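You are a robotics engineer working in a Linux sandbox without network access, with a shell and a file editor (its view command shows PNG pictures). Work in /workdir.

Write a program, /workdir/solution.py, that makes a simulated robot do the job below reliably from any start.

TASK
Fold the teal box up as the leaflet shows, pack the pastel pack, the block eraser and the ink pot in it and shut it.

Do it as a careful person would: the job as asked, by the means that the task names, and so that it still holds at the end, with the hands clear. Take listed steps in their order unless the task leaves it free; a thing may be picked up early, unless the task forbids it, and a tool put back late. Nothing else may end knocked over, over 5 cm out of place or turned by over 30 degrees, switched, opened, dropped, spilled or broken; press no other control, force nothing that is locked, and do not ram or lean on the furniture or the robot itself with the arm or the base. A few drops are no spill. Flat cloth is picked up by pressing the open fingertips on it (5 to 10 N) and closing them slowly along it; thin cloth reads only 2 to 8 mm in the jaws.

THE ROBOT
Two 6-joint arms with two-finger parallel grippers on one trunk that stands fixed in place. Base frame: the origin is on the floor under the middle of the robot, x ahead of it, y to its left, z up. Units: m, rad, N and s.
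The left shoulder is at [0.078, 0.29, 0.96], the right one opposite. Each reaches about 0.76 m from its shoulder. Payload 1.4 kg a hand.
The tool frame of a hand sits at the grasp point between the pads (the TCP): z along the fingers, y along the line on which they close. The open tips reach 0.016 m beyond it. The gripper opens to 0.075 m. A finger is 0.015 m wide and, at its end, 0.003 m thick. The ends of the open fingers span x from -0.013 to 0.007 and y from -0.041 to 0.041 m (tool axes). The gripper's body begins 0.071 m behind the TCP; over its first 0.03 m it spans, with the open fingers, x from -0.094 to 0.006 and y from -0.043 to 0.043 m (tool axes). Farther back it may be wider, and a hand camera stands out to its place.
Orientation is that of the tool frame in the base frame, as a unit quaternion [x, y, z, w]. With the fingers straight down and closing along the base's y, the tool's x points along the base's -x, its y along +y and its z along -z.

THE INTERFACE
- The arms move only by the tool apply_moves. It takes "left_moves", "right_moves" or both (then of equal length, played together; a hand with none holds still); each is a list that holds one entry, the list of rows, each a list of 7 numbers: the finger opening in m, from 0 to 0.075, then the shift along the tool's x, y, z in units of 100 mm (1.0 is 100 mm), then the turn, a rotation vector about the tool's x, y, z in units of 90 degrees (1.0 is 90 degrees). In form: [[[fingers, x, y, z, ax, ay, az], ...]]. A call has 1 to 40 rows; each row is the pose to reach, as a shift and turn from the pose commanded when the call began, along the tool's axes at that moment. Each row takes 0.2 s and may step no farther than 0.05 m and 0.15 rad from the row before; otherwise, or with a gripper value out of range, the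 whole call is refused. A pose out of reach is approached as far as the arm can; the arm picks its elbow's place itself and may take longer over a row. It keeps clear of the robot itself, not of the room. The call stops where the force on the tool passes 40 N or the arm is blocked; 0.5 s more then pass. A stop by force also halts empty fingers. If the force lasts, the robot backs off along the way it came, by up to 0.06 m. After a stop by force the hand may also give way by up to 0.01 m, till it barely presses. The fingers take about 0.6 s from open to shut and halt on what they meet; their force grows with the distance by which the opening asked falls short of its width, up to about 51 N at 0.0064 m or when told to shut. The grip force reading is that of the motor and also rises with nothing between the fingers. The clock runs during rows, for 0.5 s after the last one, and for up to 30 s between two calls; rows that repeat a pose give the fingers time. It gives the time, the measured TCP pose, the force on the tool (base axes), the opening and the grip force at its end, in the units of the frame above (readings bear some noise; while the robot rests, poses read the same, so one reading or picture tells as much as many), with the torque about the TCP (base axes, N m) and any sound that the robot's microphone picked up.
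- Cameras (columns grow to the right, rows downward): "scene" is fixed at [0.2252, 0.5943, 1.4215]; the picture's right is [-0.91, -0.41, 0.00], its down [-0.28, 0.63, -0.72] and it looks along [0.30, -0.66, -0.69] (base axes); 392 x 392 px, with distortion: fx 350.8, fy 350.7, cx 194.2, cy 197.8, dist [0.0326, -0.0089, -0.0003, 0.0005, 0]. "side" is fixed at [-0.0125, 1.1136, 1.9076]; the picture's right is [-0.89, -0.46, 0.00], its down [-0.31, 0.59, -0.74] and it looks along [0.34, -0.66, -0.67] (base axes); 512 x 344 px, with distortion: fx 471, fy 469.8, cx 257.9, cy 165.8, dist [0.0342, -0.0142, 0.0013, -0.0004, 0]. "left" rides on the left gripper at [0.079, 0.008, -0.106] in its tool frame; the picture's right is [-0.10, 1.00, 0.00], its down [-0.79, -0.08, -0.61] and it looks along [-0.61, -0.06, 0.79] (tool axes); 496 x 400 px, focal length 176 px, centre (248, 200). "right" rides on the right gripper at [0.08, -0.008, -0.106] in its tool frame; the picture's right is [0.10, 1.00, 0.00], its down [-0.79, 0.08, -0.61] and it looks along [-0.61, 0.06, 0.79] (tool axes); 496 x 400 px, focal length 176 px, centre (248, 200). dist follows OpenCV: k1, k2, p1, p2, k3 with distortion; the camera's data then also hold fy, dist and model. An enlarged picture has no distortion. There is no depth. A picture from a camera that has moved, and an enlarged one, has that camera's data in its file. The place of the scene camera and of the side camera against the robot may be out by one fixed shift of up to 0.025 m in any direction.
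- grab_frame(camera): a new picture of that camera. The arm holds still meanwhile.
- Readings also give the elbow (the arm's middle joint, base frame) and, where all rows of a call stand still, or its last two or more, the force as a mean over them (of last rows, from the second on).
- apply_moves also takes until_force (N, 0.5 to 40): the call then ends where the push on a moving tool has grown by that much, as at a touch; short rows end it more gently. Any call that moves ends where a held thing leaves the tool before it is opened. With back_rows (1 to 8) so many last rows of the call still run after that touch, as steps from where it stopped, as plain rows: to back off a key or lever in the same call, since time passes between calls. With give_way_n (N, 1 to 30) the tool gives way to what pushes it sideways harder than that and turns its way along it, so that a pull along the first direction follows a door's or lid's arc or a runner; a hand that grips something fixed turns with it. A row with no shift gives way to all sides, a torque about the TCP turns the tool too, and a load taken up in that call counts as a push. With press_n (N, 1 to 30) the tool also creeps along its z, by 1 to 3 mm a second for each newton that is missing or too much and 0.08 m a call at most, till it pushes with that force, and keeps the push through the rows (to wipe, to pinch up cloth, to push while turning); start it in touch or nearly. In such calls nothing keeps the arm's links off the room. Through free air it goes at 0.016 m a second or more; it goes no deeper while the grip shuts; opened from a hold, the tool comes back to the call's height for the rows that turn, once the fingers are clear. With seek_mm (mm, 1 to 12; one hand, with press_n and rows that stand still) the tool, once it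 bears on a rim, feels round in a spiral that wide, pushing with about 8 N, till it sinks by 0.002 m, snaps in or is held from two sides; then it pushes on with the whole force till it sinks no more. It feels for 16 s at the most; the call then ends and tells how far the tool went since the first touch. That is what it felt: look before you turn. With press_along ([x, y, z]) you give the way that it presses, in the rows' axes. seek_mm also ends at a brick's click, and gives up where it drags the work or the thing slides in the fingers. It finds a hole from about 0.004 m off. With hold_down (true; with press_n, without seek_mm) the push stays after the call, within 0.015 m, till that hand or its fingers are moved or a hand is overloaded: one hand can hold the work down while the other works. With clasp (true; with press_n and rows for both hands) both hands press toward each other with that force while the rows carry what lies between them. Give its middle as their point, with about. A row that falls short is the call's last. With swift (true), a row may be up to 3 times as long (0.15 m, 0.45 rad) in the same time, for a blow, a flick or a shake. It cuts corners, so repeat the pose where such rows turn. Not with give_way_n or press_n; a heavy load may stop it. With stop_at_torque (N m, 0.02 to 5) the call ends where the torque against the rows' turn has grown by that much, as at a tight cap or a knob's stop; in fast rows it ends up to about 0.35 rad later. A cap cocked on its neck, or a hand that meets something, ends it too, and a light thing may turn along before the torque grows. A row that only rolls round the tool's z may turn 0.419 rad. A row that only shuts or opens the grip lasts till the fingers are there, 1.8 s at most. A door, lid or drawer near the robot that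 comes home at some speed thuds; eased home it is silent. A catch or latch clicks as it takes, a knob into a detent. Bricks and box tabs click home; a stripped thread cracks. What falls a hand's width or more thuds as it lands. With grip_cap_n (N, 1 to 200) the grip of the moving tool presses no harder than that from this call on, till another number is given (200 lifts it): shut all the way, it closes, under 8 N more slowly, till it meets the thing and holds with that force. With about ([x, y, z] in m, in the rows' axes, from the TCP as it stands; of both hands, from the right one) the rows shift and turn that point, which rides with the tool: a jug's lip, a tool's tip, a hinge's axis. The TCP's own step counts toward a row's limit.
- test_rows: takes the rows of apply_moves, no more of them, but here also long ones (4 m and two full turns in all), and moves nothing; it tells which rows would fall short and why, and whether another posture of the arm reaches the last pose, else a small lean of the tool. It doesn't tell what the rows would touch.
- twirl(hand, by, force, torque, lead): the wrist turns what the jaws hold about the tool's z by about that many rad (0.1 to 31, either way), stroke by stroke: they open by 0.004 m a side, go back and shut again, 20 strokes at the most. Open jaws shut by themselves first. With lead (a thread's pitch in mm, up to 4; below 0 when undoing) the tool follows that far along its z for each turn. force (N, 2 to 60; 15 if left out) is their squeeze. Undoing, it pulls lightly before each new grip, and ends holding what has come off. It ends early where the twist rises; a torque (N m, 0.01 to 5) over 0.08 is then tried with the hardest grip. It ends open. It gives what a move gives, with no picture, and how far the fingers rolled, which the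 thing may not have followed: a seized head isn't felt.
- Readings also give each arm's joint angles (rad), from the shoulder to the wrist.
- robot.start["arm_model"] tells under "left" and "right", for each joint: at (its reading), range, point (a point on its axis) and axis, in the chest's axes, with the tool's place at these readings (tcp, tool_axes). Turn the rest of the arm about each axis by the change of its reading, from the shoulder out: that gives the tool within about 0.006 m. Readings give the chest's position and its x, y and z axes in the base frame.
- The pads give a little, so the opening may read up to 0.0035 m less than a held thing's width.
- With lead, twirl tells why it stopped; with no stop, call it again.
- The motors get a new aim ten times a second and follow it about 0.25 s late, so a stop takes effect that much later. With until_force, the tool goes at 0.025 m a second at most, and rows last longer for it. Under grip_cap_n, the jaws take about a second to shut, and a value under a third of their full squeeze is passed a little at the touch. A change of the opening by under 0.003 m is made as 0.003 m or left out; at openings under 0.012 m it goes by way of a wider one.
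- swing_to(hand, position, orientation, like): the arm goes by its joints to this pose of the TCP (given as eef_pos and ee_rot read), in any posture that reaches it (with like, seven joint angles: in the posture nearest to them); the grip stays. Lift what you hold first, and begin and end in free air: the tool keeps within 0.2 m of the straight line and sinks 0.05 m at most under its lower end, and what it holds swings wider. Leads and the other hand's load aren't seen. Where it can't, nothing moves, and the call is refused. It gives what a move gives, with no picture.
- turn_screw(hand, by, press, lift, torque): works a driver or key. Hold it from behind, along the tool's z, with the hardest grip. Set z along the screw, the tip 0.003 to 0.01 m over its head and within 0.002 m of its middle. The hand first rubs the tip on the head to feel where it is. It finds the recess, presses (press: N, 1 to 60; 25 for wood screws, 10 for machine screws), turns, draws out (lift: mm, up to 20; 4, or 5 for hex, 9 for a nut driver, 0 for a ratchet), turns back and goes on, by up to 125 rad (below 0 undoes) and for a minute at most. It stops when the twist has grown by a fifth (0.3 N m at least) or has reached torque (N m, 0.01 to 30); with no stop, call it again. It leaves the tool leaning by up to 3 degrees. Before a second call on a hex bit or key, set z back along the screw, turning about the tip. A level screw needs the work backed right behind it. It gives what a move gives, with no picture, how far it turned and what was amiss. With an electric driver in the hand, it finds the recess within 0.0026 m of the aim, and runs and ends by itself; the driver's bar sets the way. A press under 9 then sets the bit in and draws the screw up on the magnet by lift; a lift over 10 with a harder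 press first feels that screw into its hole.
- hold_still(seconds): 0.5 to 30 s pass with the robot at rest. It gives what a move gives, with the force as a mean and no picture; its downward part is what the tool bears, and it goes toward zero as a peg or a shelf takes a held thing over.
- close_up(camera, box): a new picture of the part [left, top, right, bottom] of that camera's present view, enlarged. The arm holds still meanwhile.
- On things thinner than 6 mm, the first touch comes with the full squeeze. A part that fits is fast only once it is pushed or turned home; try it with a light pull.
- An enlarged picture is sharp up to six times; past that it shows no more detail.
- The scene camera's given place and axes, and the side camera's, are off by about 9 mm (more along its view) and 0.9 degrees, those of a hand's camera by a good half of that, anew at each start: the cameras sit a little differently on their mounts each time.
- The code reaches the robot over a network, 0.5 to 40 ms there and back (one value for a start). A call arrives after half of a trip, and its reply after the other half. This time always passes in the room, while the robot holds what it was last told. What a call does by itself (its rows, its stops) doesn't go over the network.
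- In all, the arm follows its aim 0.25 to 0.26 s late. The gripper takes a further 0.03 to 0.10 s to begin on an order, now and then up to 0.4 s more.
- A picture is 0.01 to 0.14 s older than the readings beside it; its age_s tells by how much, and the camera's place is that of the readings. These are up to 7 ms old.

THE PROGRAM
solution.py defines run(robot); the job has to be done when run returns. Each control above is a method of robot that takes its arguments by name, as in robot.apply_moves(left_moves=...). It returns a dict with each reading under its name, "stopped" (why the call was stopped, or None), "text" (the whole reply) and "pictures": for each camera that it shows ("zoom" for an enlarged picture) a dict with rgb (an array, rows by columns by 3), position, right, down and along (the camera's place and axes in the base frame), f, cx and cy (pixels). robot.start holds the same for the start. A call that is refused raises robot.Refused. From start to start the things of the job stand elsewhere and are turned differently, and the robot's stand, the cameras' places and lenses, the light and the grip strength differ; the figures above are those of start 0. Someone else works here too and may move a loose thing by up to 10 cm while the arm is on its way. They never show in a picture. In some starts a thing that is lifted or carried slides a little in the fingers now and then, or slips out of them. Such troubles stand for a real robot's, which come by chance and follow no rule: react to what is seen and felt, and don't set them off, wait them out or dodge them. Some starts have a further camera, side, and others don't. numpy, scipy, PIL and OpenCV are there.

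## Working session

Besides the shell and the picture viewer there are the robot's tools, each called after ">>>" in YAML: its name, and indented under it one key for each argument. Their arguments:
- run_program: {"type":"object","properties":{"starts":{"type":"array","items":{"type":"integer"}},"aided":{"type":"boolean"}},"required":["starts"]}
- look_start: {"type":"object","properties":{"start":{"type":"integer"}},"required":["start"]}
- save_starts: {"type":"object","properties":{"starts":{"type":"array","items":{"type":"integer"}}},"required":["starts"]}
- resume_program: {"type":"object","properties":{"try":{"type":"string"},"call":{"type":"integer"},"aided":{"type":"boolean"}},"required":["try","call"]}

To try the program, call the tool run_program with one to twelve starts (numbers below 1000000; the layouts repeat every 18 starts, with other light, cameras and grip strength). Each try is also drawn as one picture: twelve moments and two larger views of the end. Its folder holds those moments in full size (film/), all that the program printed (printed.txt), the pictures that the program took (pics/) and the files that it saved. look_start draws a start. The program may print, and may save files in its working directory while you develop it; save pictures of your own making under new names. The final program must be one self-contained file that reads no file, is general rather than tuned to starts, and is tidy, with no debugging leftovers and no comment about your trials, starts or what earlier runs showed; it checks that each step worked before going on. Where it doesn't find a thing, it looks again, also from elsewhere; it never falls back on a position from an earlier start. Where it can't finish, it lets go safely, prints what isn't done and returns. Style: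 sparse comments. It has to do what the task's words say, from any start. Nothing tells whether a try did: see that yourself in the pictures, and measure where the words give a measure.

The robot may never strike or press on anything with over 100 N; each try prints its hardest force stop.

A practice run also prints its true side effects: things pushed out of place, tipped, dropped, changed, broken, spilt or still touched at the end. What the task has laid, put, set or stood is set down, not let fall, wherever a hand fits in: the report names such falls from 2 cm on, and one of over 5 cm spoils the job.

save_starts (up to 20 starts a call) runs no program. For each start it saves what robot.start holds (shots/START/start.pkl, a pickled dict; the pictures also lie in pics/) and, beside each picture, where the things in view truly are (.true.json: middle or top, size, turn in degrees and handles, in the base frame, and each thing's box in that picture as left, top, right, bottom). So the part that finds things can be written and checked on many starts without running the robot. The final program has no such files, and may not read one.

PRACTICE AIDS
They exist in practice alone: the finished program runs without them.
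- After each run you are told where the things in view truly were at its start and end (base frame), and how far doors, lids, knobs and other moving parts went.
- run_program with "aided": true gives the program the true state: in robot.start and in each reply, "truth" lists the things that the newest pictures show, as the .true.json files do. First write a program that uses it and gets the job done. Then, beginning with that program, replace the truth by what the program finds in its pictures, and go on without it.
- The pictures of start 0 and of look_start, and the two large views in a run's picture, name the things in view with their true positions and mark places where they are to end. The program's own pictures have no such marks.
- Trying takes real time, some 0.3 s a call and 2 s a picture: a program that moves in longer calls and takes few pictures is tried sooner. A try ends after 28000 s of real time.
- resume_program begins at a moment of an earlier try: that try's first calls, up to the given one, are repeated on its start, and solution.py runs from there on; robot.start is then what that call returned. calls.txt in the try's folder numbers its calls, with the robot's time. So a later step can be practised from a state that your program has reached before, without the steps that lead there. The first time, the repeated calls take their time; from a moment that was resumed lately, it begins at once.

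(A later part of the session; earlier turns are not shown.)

View /workdir/tmp/v.png

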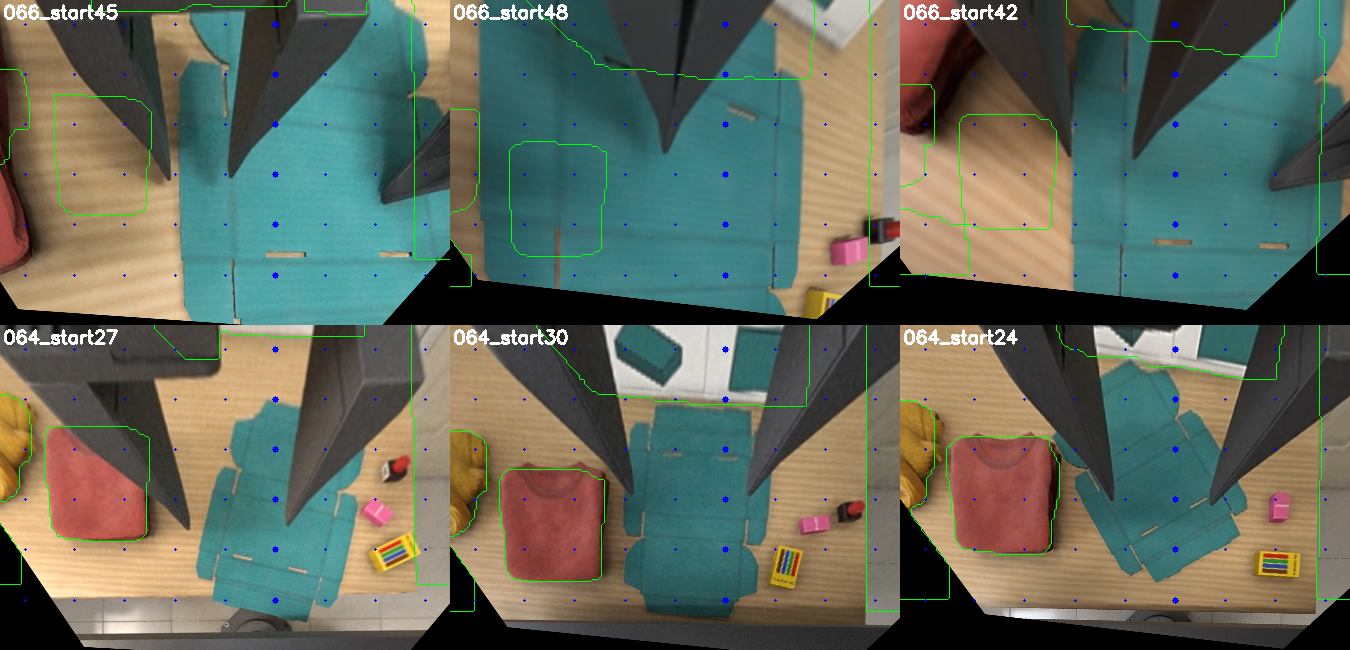

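```bash
cd /workdir && wc -l src/*.py && cat src/a_math.py src/b_model.py
```

```text
    70 src/a_math.py
   272 src/b_model.py
   304 src/c_arm.py
   311 src/d_cell.py
   905 src/e_job.py
    18 src/f_run.py
    80 src/h_dev.py
  1960 total
"""Folds the teal mailer box, packs three things in it and shuts it.

Most places are given in the box's frame: origin under the middle of its floor,
U toward the lid, V to the left, UP upward. Lengths are in m, angles in degrees.
"""
import itertools
import re
from contextlib import suppress
from functools import partial

import cv2
import numpy as np
from scipy.ndimage import map_coordinates
from scipy.optimize import minimize
from scipy.spatial import KDTree
from scipy.spatial.transform import Rotation

U, V, UP = np.eye(3)
ZERO = np.zeros(3)
DOWN = np.diag([-1.0, 1.0, -1.0])


class Trouble(Exception):
    """A step can't go on as planned."""


def vec(*values):
    return np.array(values, float)


def norm(x):
    return np.linalg.norm(x, axis=-1)


def turn(axis, degrees):
    (x, y, z), t = axis, np.radians(degrees)
    k = np.array([[0, -z, y], [z, 0, -x], [-y, x, 0]])
    return np.eye(3) + np.sin(t) * k + (1 - np.cos(t)) * k @ k


def rotvec(R):
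    return Rotation.from_matrix(R).as_rotvec()


def slerp(A, B, t):
    return A @ Rotation.from_rotvec(rotvec(A.T @ B) * t).as_matrix()


def frame(R, p):
    T = np.eye(4)
    T[:3, :3], T[:3, 3] = R, p
    return T


def apply(T, points):
    return points @ T[:3, :3].T + T[:3, 3]


def lattice(*axes):
    return np.array(list(itertools.product(*axes)), float)


def bearing(x, y):
    return np.degrees(np.arctan2(y, x))


def wrap(degrees, period=360):
    return (degrees + period / 2) % period - period / 2


# ---------------------------------------------------------------- the blank

HALF = 0.0015
SIDES = {1: 'left ', -1: 'right '}
WOOD = vec(0.2, 0.31)
SLOT = np.array([(-60, 37.5), (-55.3, 37.5), (-55.3, 74.5), (-60, 74.5)]) / 1e3


def cut_pattern():
    """Each panel's parent, hinge (point and axis) and outline on the flat blank, in mm."""
    panels = {}
    for name, parent, u0, v0, u1, v1 in [
            ('floor', None, -64, 101.5, 64, 101.5), ('front', 'floor', -64, 102.5, -107.3, 102.5),
            ('top', 'front', -107.3, 98.5, -113.7, 98.5), ('inner', 'top', -113.7, 98, -153.8, 98),
            ('back', 'floor', 64, 101.5, 107.3, 101.5), ('lid', 'back', 107.3, 97, 225, 97),
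            ('flap', 'lid', 225, 91, 257, 80.5)]:
        panels[name] = parent, (u0, 0), -np.sign(u0) * V, [(u0, v0), (u1, v1), (u1, -v1), (u0, -v0)]
    for s, n in SIDES.items():
        for name, parent, (u, v), axis, outline in [
                ('side', 'floor', (0, 101.5), s * U, [(-60.5, 101.5), (-60.5, 145), (60.5, 145), (60.5, 101.5)]),
                ('front ear', n + 'side', (-60.5, 124), V,
                 [(-60.5, 105), (-115, 105), (-115, 133), (-95, 143), (-60.5, 143)]),
                ('back ear', n + 'side', (60.5, 124), -V,
                 [(60.5, 105), (60.5, 143), (90, 143), (108.5, 133), (108.5, 105)]),
                ('tab', 'inner', (-153.8, 56), V, [(-153.8, 39), (-156.8, 41), (-156.8, 72), (-153.8, 74)]),
                ('wing', 'lid', (170, 97), s * U,
                 [(110.7, 97), (114, 105.5), (121, 114.3), (133, 123.7), (149, 131.5), (201, 131.5), (215, 97)])]:
            panels[n + name] = parent, (u, s * v), axis, [(a, s * b) for a, b in outline]
    return panels


def inside(points, polygon):
    edge = np.roll(polygon, -1, 0) - polygon
    normal = np.c_[-edge[:, 1], edge[:, 0]]
    return (points @ normal.T >= (normal * polygon).sum(1)).all(-1)


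def anticlockwise(polygon):
    (x, y), (nx, ny) = polygon.T, np.roll(polygon, -1, 0).T
    return polygon if (x * ny - y * nx).sum() > 0 else polygon[::-1]


class Blank:
    """The jointed model of the box and the edges of it that a camera sees."""

    def __init__(self):
        panels = cut_pattern()
        self.names = list(panels)
        self.parent = {k: p[0] for k, p in panels.items()}
        self.pivot = {k: vec(*p[1], 0) / 1e3 for k, p in panels.items()}
        self.axis = {k: p[2] for k, p in panels.items()}
        self.polygon = {k: anticlockwise(np.array(p[3]) / 1e3) for k, p in panels.items()}
        slots = [('floor', anticlockwise(SLOT * [1, s])[::-1]) for s in SIDES]
        samples = []
        for name, polygon in list(self.polygon.items()) + slots:
            joined = [self.polygon[k] for k in self.names if self.parent[k] == name or self.parent[name] == k]
            for a, b in zip(polygon, np.roll(polygon, -1, 0)):
                count, along = max(1, int(norm(b - a) / 0.004)), (b - a) / norm(b - a)
                for p in a + np.outer((np.arange(count) + 0.5) / count, b - a):
                    crease = any(inside(p + 2e-4 * vec(along[1], -along[0]), other) for other in joined)
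                    samples += [[*p, 0, *along, 0, self.names.index(name), face] for face in ([0] if crease else SIDES)]
        samples = np.array(samples)
        self.point, self.along = samples[:, :3], samples[:, 3:6]
        self.owner, self.face = samples[:, 6].astype(int), samples[:, 7]

    def frames(self, angles):
        out = {'floor': frame(np.eye(3), HALF * UP)}
        for name in self.names[1:]:
            R, pivot = turn(self.axis[name], angles.get(name, 0)), self.pivot[name]
            out[name] = out[self.parent[name]] @ frame(R, pivot - R @ pivot)
        return out

    def stack(self, angles):
        return np.array(list(self.frames(angles).values()))

    def branch(self, names):
        """Which panels move with these hinges."""
        moved = set(names)
        for name in self.names:
            if self.parent[name] in moved:
                moved.add(name)
        return np.array([name in moved for name in self.names])

    def cloud(self, angles):
        T = self.stack(angles)[self.owner]
        return np.einsum('nij,nj->ni', T[:, :3, :3], self.point) + T[:, :3, 3]

    def surface(self, angles):
        grid = lattice(np.arange(-0.15, 0.26, 0.0202), np.arange(-0.14, 0.145, 0.02), [0])
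        return np.vstack([apply(T, grid[inside(grid[:, :2], self.polygon[k])]) for k, T in self.frames(angles).items()])

    def depth(self, frames, rays, skip):
        depth = np.full(len(rays), np.inf)
        for i, (T, polygon) in enumerate(zip(frames, self.polygon.values())):
            R, t = T[:3, :3], T[:3, 3]
            normal = R[:, 2] * -np.sign(R[:, 2] @ t)
            k = (t @ normal + HALF) / np.minimum(rays @ normal, -1e-9)
            hit = inside((rays * k[:, None] - t) @ R[:, :2], polygon) & (k > 0) & (skip != i)
            depth[hit] = np.minimum(depth[hit], k[hit])
        return depth

    def outline(self, T, angles, focal):
        """Where teal ends in a view: panel, place on it, place before the camera, outward direction."""
        frames = T @ self.stack(angles)
        R = frames[self.owner, :3, :3]
        P = np.einsum('nij,nj->ni', R, self.point) + frames[self.owner, :3, 3]
        along, normal = np.einsum('nij,nj->ni', R, self.along), R[:, :, 2]
        out, distance = np.cross(along, normal), norm(P)
        ray, pixel = P / distance[:, None], distance[:, None] / focal
        facing, cut = -(normal * ray).sum(1), self.face != 0
        own = np.where(cut, facing * self.face, abs(facing)) > 0.08
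        bare = cut & (-(out * ray).sum(1) * 2 * HALF > 0.7 * pixel[:, 0])
        normal = normal * self.face[:, None]
        across = np.cross(along, ray)
        across *= (np.sign((across * np.where(bare[:, None], -normal, out)).sum(1)) / (norm(across) + 1e-9))[:, None]
        shift = HALF * np.where(cut[:, None], normal, across)
        P = P + shift
        inner, outer = ((self.depth(frames, P + k * pixel * across, self.owner) - 1) * distance for k in (-1.5, 2))
        bare &= outer > 0.002
        keep = np.where(own, (inner > -0.001) & (bare | np.isinf(outer)), bare & (inner > 0.002) & np.isfinite(inner))
        keep &= P[:, 2] > 0.02
        for F in frames:
            if abs(F[:3, 2] @ F[:3, 3]) < 0.012:
                keep &= bare & np.isfinite(self.depth(frames, P - 4 * pixel * across, -1)) | (
                    abs((P - F[:3, 3]) @ F[:3, 2]) > 0.004)
        local = self.point[keep] + np.einsum('nji,nj->ni', R[keep], shift[keep])
        return self.owner[keep], local, P[keep], across[keep]


class View:
    """A picture with its lens."""

    def __init__(self, picture):
        self.rgb, self.focal = picture['rgb'], picture['f']
        self.centre = vec(picture['cx'], picture['cy']) - 0.5
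        self.scale = vec(self.focal, picture.get('fy', self.focal))
        self.bend = picture.get('dist', [0, 0])
        axes = np.array([picture['right'], picture['down'], picture['along']]).T
        self.pose = frame(Rotation.from_matrix(axes).as_matrix(), picture['position'])
        self.smooth = cv2.GaussianBlur(self.rgb.astype('f4'), (0, 0), 0.6)
        self.grey = self.smooth.mean(2)
        self.tint = self.smooth[..., 1:].mean(2) - self.smooth[..., 0]
        self.teal = self.tint / (self.grey + 20)
        card = self.teal > 0.3
        level, hue = np.median([self.grey[card], self.teal[card]], 1) if card.sum() > 50 else (100, 0.5)
        self.teal += 0.5 * (0.5 - hue)
        dull = (abs(self.teal) < 0.17) | (self.grey < 0.36 * level) & (self.teal < 0.3)
        chroma = -np.diff(np.log(self.smooth + 12))
        table = (abs(chroma - WOOD) < 0.13).all(2) & (self.grey > 60)
        usual, light = (np.median(chroma[table], 0), np.median(self.grey[table])) if table.sum() > 500 else (WOOD, 140)
        a, b = (chroma - usual).transpose(2, 0, 1)
        wood = (abs(a) < 0.07) & (abs(b) < 0.13) & (self.grey > 45)
        self.colour = dict(wood=wood, dark=(dull | (self.grey < 0.62 * light)) & (self.teal < 0.3),
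                           yellow=(a < 0.13) & (a > -0.3) & (b > 0.27), pink=(a > 0.05) & (b < -0.33),
                           red=(a > 0.42) & (abs(b + 0.15) < 0.2) & (self.smooth[..., 0] > 60))
        hiding = (dull & (self.grey < 0.85 * light) | self.colour['yellow'] | self.colour['pink']).astype('u1')
        self.blocked = cv2.dilate(cv2.morphologyEx(hiding, cv2.MORPH_OPEN, np.ones((5, 5))), np.ones((5, 5))) > 0

    def pixel(self, P):
        x = P[..., :2] / np.maximum(P[..., 2:], 1e-3)
        r2 = np.minimum((x * x).sum(-1, keepdims=True), 1)
        return x * (1 + self.bend[0] * r2 + self.bend[1] * r2 * r2) * self.scale + self.centre

    def edges(self, P, across, reach):
        """Seeks the nearest end of teal across each point, within reach pixels."""
        at = self.pixel(P)
        way = self.pixel(P + 1e-4 * across) - at
        way /= norm(way)[:, None] + 1e-12
        size = np.array(self.teal.shape[::-1])
        col, row = np.clip(np.round(at).astype(int), 0, size - 1).T
        usable = (at > 3).all(1) & (at < size - 4).all(1) & ~self.blocked[row, col]
        steps = np.arange(-reach - 2, reach + 2.1, 0.5)
        lines = (at[:, None] + steps[None, :, None] * way[:, None]).transpose(2, 0, 1)[::-1]
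        teal, tint = (map_coordinates(a, lines, order=1, mode='nearest') for a in (self.teal, self.tint))
        drop = tint[:, 3:-5] - tint[:, 5:-3]
        good = (teal[:, :-8] > 0.25) & (teal[:, 1:-7] - teal[:, 7:-1] > 0.25)
        good &= map_coordinates(self.blocked, lines[:, :, 4:-4], order=0, mode='nearest') == 0
        good[:, 1:-1] &= (drop[:, 1:-1] >= drop[:, :-2]) & (drop[:, 1:-1] > drop[:, 2:])
        good[:, [0, -1]] = False
        i, j = np.arange(len(at)), np.argmin(np.where(good, abs(steps[4:-4]), 1e3), 1).clip(1, drop.shape[1] - 2)
        a, b, c = drop[i, j - 1], drop[i, j], drop[i, j + 1]
        off = steps[4:-4][j] + 0.25 * np.clip((c - a) / np.maximum(2 * b - a - c, 1e-6), -1, 1)
        return at, way, off, usable, usable & good[i, j]

    def fingertip(self, guess, reach=22, zoom=4):
        grey = cv2.GaussianBlur(self.rgb.astype('f4').max(2), (0, 0), 0.5)
        patch = cv2.getRectSubPix(grey, (2 * reach, 2 * reach), tuple(map(float, guess)))
        patch = cv2.resize(patch, None, fx=zoom, fy=zoom, interpolation=cv2.INTER_CUBIC)
        band = reach * zoom // 2
        dark, light = np.percentile(patch[-band:], 12), np.median(patch[:band])
        count, label = cv2.connectedComponents((patch < dark + min(0.5 * (light - dark), 45)).astype('u1'))
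        rooted = np.bincount(label[-1], minlength=count)
        rooted[0] = 0
        rows, cols = np.nonzero(label == rooted.argmax())
        if light < 1.35 * dark + 10 or rooted.max() == 0 or rows.min() < 2:
            return None
        end = rows < rows.min() + 0.16 * band
        return guess + vec(cols[end].mean() + 0.5, rows.min()) / zoom - reach


class Thing:
    """A block to be packed, known by its size and by the colour of itself or of its cap."""

    def __init__(self, name, size, colour, slot, cap=None):
        self.name, self.size, self.colour, self.slot = name, vec(*size), colour, vec(*slot, 2 * HALF)
        self.corners = self.size * lattice((-0.5, 0.5), (-0.5, 0.5), (0, 1))
        self.stances = [[self.corners]]
        if cap:
            radius, low = cap
            mark = np.array([turn(UP, a) @ vec(radius, 0, z) for a in range(0, 360, 30) for z in (low, size[2])])
            upright, middle = [mark, np.minimum(self.corners, vec(1, 1, low))], self.corners.mean(0)
            self.stances = [upright, [(part - middle) @ turn(V, 90) + middle for part in upright]]
        self.forget()

    def forget(self):
        self.pose, self.packed, self.stowed = None, False, False

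    def fits(self, pose, slack=0):
        """Whether, lying so in the box, it leaves room for the flap, the wings and the back wall."""
        u, v, _ = apply(pose, self.corners).T
        return max(-0.044 - u.min(), (u.max() - 0.054) / 3, abs(v).max() - 0.086) < slack

    def seek(self, view, T, level):
        """How well, and in what pose, the thing explains a blot of its colour. T leads from the base to the camera."""
        mask = cv2.morphologyEx(view.colour[self.colour].astype('u1'), cv2.MORPH_CLOSE, np.ones((5, 5)))
        back, fits = np.linalg.inv(T), [(0, 0, None)]
        for contour in cv2.findContours(mask, cv2.RETR_EXTERNAL, cv2.CHAIN_APPROX_NONE)[0]:
            hull = cv2.convexHull(contour)
            ray = back[:3, :3] @ np.r_[(contour.mean((0, 1)) - view.centre) / view.scale, 1]
            for shapes, odds in zip(self.stances, (1, 0.8)):
                start = back[:3, 3] + ray * (level + shapes[0][:, 2].mean() - back[2, 3]) / min(ray[2], -0.05)
                if cv2.contourArea(hull) > 8 and ray[2] < -0.1 and 0.1 < start[0] < 0.85 and abs(start[1]) < 0.5:
                    match, pose = self.explain(view, T, hull, vec(*start[:2], level), shapes)
                    fits.append((odds * match, match, pose))
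        return max(fits, key=lambda fit: fit[0])[1:]

    def explain(self, view, T, hull, start, shapes):
        """Fits the coloured part to a blot, and the body under it, if any, to what is dark round the blot."""
        def pose(x):
            R = turn(UP, 4 * x[2])
            return frame(R, start + vec(x[0], x[1], 0) / 1e3 - R @ shapes[0].mean(0) * [1, 1, 0])

        def outline(points, x):
            return cv2.convexHull(view.pixel(apply(T @ pose(x), points)).astype('f4'))[:, 0]

        def cover(polygon, grown=0):
            edge = np.roll(polygon, -1, 0) - polygon
            normal = np.c_[-edge[:, 1], edge[:, 0]] / (norm(edge)[:, None] + 1e-9)
            return np.clip((grid @ normal.T - (normal * polygon).sum(1)).min(1) + 0.5 + grown, 0, 1)

        def covers(x):
            masks = [cover(outline(points, x)) for points in shapes]
            far, near = (norm(apply(T @ pose(x), shapes[i].mean(0))) for i in (0, -1))
            return masks[0] * (1 - masks[-1] * (far > near)), masks[-1]

        def cost(x):
            return -sum(mask @ vote for mask, vote in zip(covers(x), votes[:len(shapes)]))

        if not 0.18 < cv2.contourArea(hull) / cv2.contourArea(outline(shapes[0], ZERO)) < 2:
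            return 0, None
        shown = view.pixel(apply(T, start + (0.02 + self.size[1] / 2) * lattice((-1, 1), (-1, 1), (0, 0.7))))
        low, high = np.clip([shown.min(0), shown.max(0)], 0, view.grey.shape[::-1]).astype(int)
        grid = lattice(*map(range, low, high)).astype(int)
        own, dark = cover(hull[:, 0], 0.8), view.colour['dark'][grid[:, 1], grid[:, 0]]
        votes = np.maximum(2 * own - 1, 0.7 * dark - 1), np.maximum(own, dark) - 0.5
        guess = min((vec(0, 0, a / 4) for a in range(0, 360, 14)), key=cost)
        x = minimize(cost, guess, method='Nelder-Mead',
                     options=dict(initial_simplex=guess + 3 * np.eye(4, 3), xatol=0.1, fatol=0.1)).x
        mark, body = covers(x)
        return mark @ own / (np.maximum(mark, own).sum() + 1) * (body @ np.maximum(own, dark)) / (body.sum() + 1), pose(x)
```

```bash
cd /workdir && cat src/c_arm.py
```

```text
# ---------------------------------------------------------------- the arms

JOINTS = [0, 1, 3, 4, 5, 6]
STIFFNESS = vec(80, 80, 80, 10, 10, 10)
FRICTION = vec(3.5, 20, 11, 14, 12, 10) / 1e3
JOLT = vec(8, 12, 18, 25, 25, 20) / 1e3
STRETCHED = 0.38
TIP = 0.016
# No part of a hand may be sent both nearer and lower than this.
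TRUNK = vec(0.165, 0.86)
HULL = np.r_[lattice((-94, 6), (-50, 50), (-71, -110)), lattice((-80, -8), (-36, 36), (-160, -220)),
             lattice((60, 100), (-22, 22), (-92, -130)), lattice((-96, 6), (-38, 38), [-46])] / 1e3
BALLS = np.array([(x, y, -90, 30) for x in (-70, -20) for y in (-28, 28)] + [
    (-45, 0, -185, 42), (-45, 0, -50, 25), (-15, 0, -45, 22), (-10, 0, -10, 16), (35, 0, -120, 18), (80, 0, -108, 26)]) / 1e3
EASE = dict(push=ZERO, bias=np.zeros(6))


def backed(pose, depth=0.035):
    p, R = pose
    return p - depth * R[:, 2], R


def raised(pose, height):
    return pose[0] + height * UP, pose[1]


def trail(poses, **options):
    return [dict(p=p, R=R, **options) for p, R in poses]


def spare(points, pose, gap):
    """How far a hand, with its fingertips at this pose, keeps from some points."""
    x, y, z = ((points - pose[0]) @ pose[1]).T
    fingers = z, x - 0.007, (1.3 * z - x - 0.005) / 1.64, -x - 0.097, abs(y) - gap / 2 - 0.003 + 0.28 * z.clip(-0.09)
    body, camera = (z + 0.087, abs(x + 0.044) - 0.053, abs(y) - 0.07), (z + 0.1, abs(x - 0.05) - 0.05, abs(y) - 0.025)
    return min(np.max(part, 0).min() for part in (fingers, body, camera))


class Chain:
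    """One arm's kinematics."""

    def __init__(self, model, chest):
        self.rest, self.limits, self.point, self.axis = (
            np.array(model[key])[JOINTS] for key in ('at', 'range', 'point', 'axis'))
        self.point += chest
        self.limits[2, 0] = STRETCHED
        self.axis /= norm(self.axis)[:, None]
        self.tcp = np.array(model['tcp']) + chest
        self.tool = Rotation.from_matrix(np.array(model['tool_axes']).T).as_matrix()

    def joints(self, q):
        """The TCP's place and axes, and each joint's."""
        R, t, points, axes = np.eye(3), ZERO, [], []
        for point, axis, angle in zip(self.point, self.axis, np.degrees(q - self.rest)):
            points.append(R @ point + t)
            axes.append(R @ axis)
            R = R @ turn(axis, angle)
            t = points[-1] - R @ point
        return R @ self.tcp + t, R @ self.tool, np.array(points), np.array(axes)

    def forward(self, q):
        """The TCP's place, axes and Jacobian."""
        p, R, points, axes = self.joints(q)
        return p, R, np.c_[np.cross(axes, p - points), axes].T

    def balls(self, q):
        """Centres and radii of balls that cover the forearm and the hand."""
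        p, R, points, axes = self.joints(q)
        motor = points[4] + 0.045 * axes[4] * np.sign(axes[4] @ (points[4] - points[3]))
        arm = np.r_[np.linspace(points[2], points[3], 6), points[4:], [motor]]
        return np.r_[arm, p + BALLS[:, :3] @ R.T], np.r_[np.full(len(arm), 0.042), BALLS[:, 3]]

    def inverse(self, p, R, q, margin):
        weight = vec(1, 1, 1, 0.2, 0.2, 0.2)
        for _ in range(25):
            at, axes, J = self.forward(q)
            miss = np.r_[p - at, rotvec(R @ axes.T)] * weight
            if norm(miss) < 2e-5:
                break
            J = J * weight[:, None]
            step = J.T @ np.linalg.solve(J @ J.T + 1e-4 * np.eye(6), miss)
            q, before = np.clip(q + step * min(1, 0.6 / abs(step).max()), *(self.limits + [margin, -margin]).T), q
            if abs(q - before).max() < 1e-5:
                break
        return q if norm(miss) < 1e-3 else None


class Hand:
    """One arm. Its soft joints are led by the load and the friction they have to overcome."""

    def __init__(self, cell, name, start):
        self.cell, self.name, self.side = cell, name, 1 if name == 'left' else -1
        self.chain = Chain(start['arm_model'][name], np.array(start['chest position']))
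        self.read(start)
        self.finger, self.gap, self.grip, self.adrift = 0, self.opening, None, True
        self.resume()
        self.mount = np.linalg.inv(self.sent) @ View(start['pictures'][name]).pose
        self.looked_from = np.zeros(9)

    def read(self, reply):
        R = Rotation.from_quat(reply[self.name + '_ee_rot']).as_matrix()
        self.tool = frame(R, reply[self.name + '_eef_pos'])
        self.q = np.array(reply[self.name + '_joint angles'])[JOINTS]
        exact = self.chain.inverse(self.tool[:3, 3], R, self.q, -0.1)
        self.q = self.q if exact is None else exact
        self.opening = reply[self.name + '_opening']

    def resume(self):
        """Starts afresh from where the hand is."""
        self.sent, self.told, self.aim = self.tool, self.q, self.q
        self.way, self.bias, self.push = np.zeros(6), np.zeros(6), ZERO

    def point(self, gap):
        """The working point: between the fingertips, or the inner face of one."""
        return vec(0, self.finger * gap / 2, TIP)

    def place(self, q, gap):
        p, R, J = self.chain.forward(q + self.cell.offset(self))
        T = np.linalg.inv(self.cell.box())
        lever = R @ self.point(gap)
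        J = np.r_[T[:3, :3] @ (J[:3] + np.cross(J[3:].T, lever).T), T[:3, :3] @ J[3:]]
        return apply(T, p + lever), T[:3, :3] @ R, J

    @property
    def at(self):
        return self.place(self.q, self.opening)[0]

    @property
    def goal(self):
        return self.place(self.aim, self.gap)[:2]

    def solve(self, p, R, gap=0, near=None, margin=0.04):
        box, offset = self.cell.box(), self.cell.offset(self)
        p, R = apply(box, p - R @ self.point(gap)), box[:3, :3] @ R
        if near is None:
            near = self.chain.rest.copy()
            near[5] = 0
            here, axes, J = self.chain.forward(near)
            shoulder = self.chain.point[0]
            swing = bearing(*(p - shoulder)[:2]) - bearing(*(here - shoulder)[:2])
            near[0] += np.radians(swing) * J[5, 0]
            near[5] = np.radians(wrap(bearing(*R[:2, 1]) - bearing(*axes[:2, 1]) - swing)) * J[5, 5]
        q = self.chain.inverse(p, R, near + offset, margin)
        return None if q is None else q - offset

    def command(self, gap, bias, push):
        """The joint angles and the opening to ask for, so that the hand gets to its aim and pushes there."""
        q = self.aim + self.way * FRICTION + bias + push @ self.place(self.aim, gap)[2][:3] / STIFFNESS
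        p, R, J = self.chain.forward(q)
        lack = TRUNK - (p + HULL @ R.T)[:, ::2]
        if (lack > 0).all(1).any():
            x, z = lack[(lack > 0).all(1)].max(0)
            q = q + np.linalg.solve(J, np.r_[x * U if x < z else z * UP, ZERO])
        return np.r_[np.clip(q, *(self.chain.limits + [0.02, -0.02]).T), gap if self.grip is None else self.grip]

    def rows_for(self, stop):
        p, R = self.goal
        to, axes = self.place(stop['q'], self.gap)[:2] if 'q' in stop else (stop.get('p', p), stop.get('R', R))
        return int(np.ceil(max(stop.get('rows', 1), norm(to - p) / stop.get('pace', 0.04),
                               norm(rotvec(R.T @ axes)) / 0.135, abs(stop.get('gap', self.gap) - self.gap) / 0.026,
                               norm(stop.get('push', self.push) - self.push) / 4)))

    def expand(self, stop, count):
        """Joint commands that lead to a stop: p and R or q, gap, grip, bias and push."""
        (p, R), first, commands = self.goal, self.aim, []
        self.grip = stop.get('grip', self.grip)
        for t in np.arange(1, count + 1) / count:
            gap, bias, push = (old + t * (stop.get(key, old) - old)
                               for key, old in (('gap', self.gap), ('bias', self.bias), ('push', self.push)))
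            if 'q' in stop:
                q = first + t * (stop['q'] - first)
            else:
                q = self.solve(p + t * (stop.get('p', p) - p), slerp(R, stop.get('R', R), t), gap, self.aim)
            if q is None:
                raise Trouble(f'the {self.name} hand does not reach')
            self.way, self.aim = np.clip(self.way + (q - self.aim) / 0.003, -1, 1), q
            commands.append(self.command(gap, bias, push))
        self.gap, self.bias, self.push = gap, bias, push
        return commands

    def strides(self, commands):
        """How many rows each command needs."""
        poses = [self.chain.forward(c[:6]) for c in [self.told] + commands]
        return [int(max(norm(b[0] - a[0]) / 0.048, norm(rotvec(a[1].T @ b[1])) / 0.144)) + 1
                for a, b in zip(poses, poses[1:])]

    def rows(self, commands):
        back, rows = np.linalg.inv(self.sent), []
        for command in commands:
            p, R, _ = self.chain.forward(command[:6])
            self.sent, self.told = frame(R, p), command[:6]
            T = back @ self.sent
            rows.append([float(np.clip(command[6], 0, 0.075)), *(T[:3, 3] * 10).tolist(),
                         *(rotvec(T[:3, :3]) * 2 / np.pi).tolist()])
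        return [rows]

    def go(self, *stops, **options):
        return self.cell.play({self: stops}, **options)

    def reaches(self, poses, gap=0, margin=0.1):
        """Whether the hand can come down to the first pose and go on through the others."""
        q = None
        for i, (p, R) in enumerate(poses):
            q = self.solve(p, R, gap, q, margin)
            if q is None or not self.clear(q) or self.apart(q) < 0.008 or i == 0 and self.above(p, R, gap, q, margin)[1] is None:
                return False
        return True

    def hull(self, q):
        p, R, _ = self.chain.forward(q + self.cell.offset(self))
        return p + HULL @ R.T

    def clear(self, q):
        """Whether the hand's body keeps off the table and the robot's trunk."""
        p, R, _ = self.chain.forward(q)
        beyond = (p + HULL @ R.T)[:, ::2] - TRUNK
        return self.hull(q)[:, 2].min() > self.cell.state[2] + 0.015 and beyond.max(1).min() > 0.007

    def apart(self, q):
        """The room left between this arm, at these joint angles, and the other."""
        other = self.cell.hands[-self.side]
        (a, r), (b, s) = (hand.chain.balls(at + self.cell.offset(hand)) for hand, at in ((self, q), (other, other.aim)))
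        return (norm(a[:, None] - b) - r[:, None] - s).min()

    def above(self, p, R, gap, near, margin=0.04):
        """The lowest way out of a pose that clears the box."""
        rise = max(0, self.cell.height() + 0.03 - p[2])
        home = apply(np.linalg.inv(self.cell.box()), self.chain.point[0]) - p
        for share in 0, 0.3, 0.6, 1:
            up = p + rise * (UP + share * home * [1, 1, 0] / norm(home[:2]))
            q = self.solve(up, R, gap, near, margin)
            if q is not None:
                break
        return up, q

    def release(self, gap):
        """Stops that take the load off, and only then open the fingers."""
        return [EASE, dict(rows=2)] * int(norm(self.push) > 3) + [dict(EASE, gap=gap, grip=None, rows=3)]

    def toward(self, end, step):
        """Stops that lead straight toward a place, as far as the arm reaches."""
        (p, R), q = self.goal, self.aim
        for to in np.linspace(p, end, int(norm(end - p) / step) + 2)[1:]:
            q = self.solve(to, R, self.gap, q)
            if q is None:
                return
            yield dict(q=q)

    def leave(self):
        """Stops that let go and lift the hand clear."""
        stops = [EASE] if self.grip is None else self.release(max(self.opening + 0.01, 0.02))
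        return [*stops, *self.toward(self.above(*self.goal, self.gap, self.aim, 0.06)[0], 0.035)]

    def route(self, p, R, gap, finger=0):
        self.finger = finger
        q = self.solve(p, R, gap)
        q = None if q is None else self.above(p, R, gap, q)[1]
        if q is None:
            raise Trouble(f'the {self.name} hand does not reach')
        return self.leave() + [dict(q=q, gap=gap), dict(p=p, R=R, pace=0.03)]

    def overhead(self, x, y):
        """The joint angles for a place high over the table, in the base frame."""
        back = np.linalg.inv(self.cell.box())
        poses = (self.solve(apply(back, vec(x, y, 0.98)), back[:3, :3] @ turn(V, -pitch) @ DOWN) for pitch in range(0, 60, 10))
        return next(q for q in poses if q is not None)

    def parked(self):
        return self.overhead(0.28, self.side * 0.4)

    def park(self):
        if norm(self.aim - self.parked()) > 0.3:
            self.go(*self.leave(), dict(q=self.parked()))
        if self.adrift:
            self.cell.anchor(self, self.parked())

    def settle(self, within=0.003):
        """Works the hand onto its goal in free air."""
        for _ in range(3):
            p, _, J = self.place(self.aim, self.opening)
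            miss = self.aim - self.q
            log('  settle', self.name[0], '%.1f' % (norm(self.at - p) * 1e3), mm(miss), ints(self.way)) if D.verbose else 0  #D
            if norm(self.at - p) < within and abs(miss).max() < 0.04:
                return
            off = abs(miss) * np.maximum(norm(J[:3].T), 0.05) > within / 3
            self.bias = self.bias + 0.6 * miss * (off & (miss * self.way > 0))
            self.way = np.where(off, np.sign(miss), self.way)
            self.go(dict(q=self.aim))

    def catch_up(self, free=None, gain=0.8):
        """Leans harder on the joints that trail; along the direction free, the goal gives way instead."""
        if free is not None:
            p, R = self.goal
            q = self.solve(p + free * ((self.at - p) @ free), R, self.gap, self.aim)
            self.aim = self.aim if q is None else q
        return np.clip(self.bias + gain * (self.aim - self.q), -2.5 * JOLT, 2.5 * JOLT)

    def feel(self):
        """The push that the working point exerts, from how far the joints are held back."""
        J = self.place(self.q, self.opening)[2]
        strain = (self.told - self.q - self.way * FRICTION) / JOLT
        return np.linalg.lstsq((J[:3] / STIFFNESS / JOLT).T, strain, rcond=None)[0]
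```

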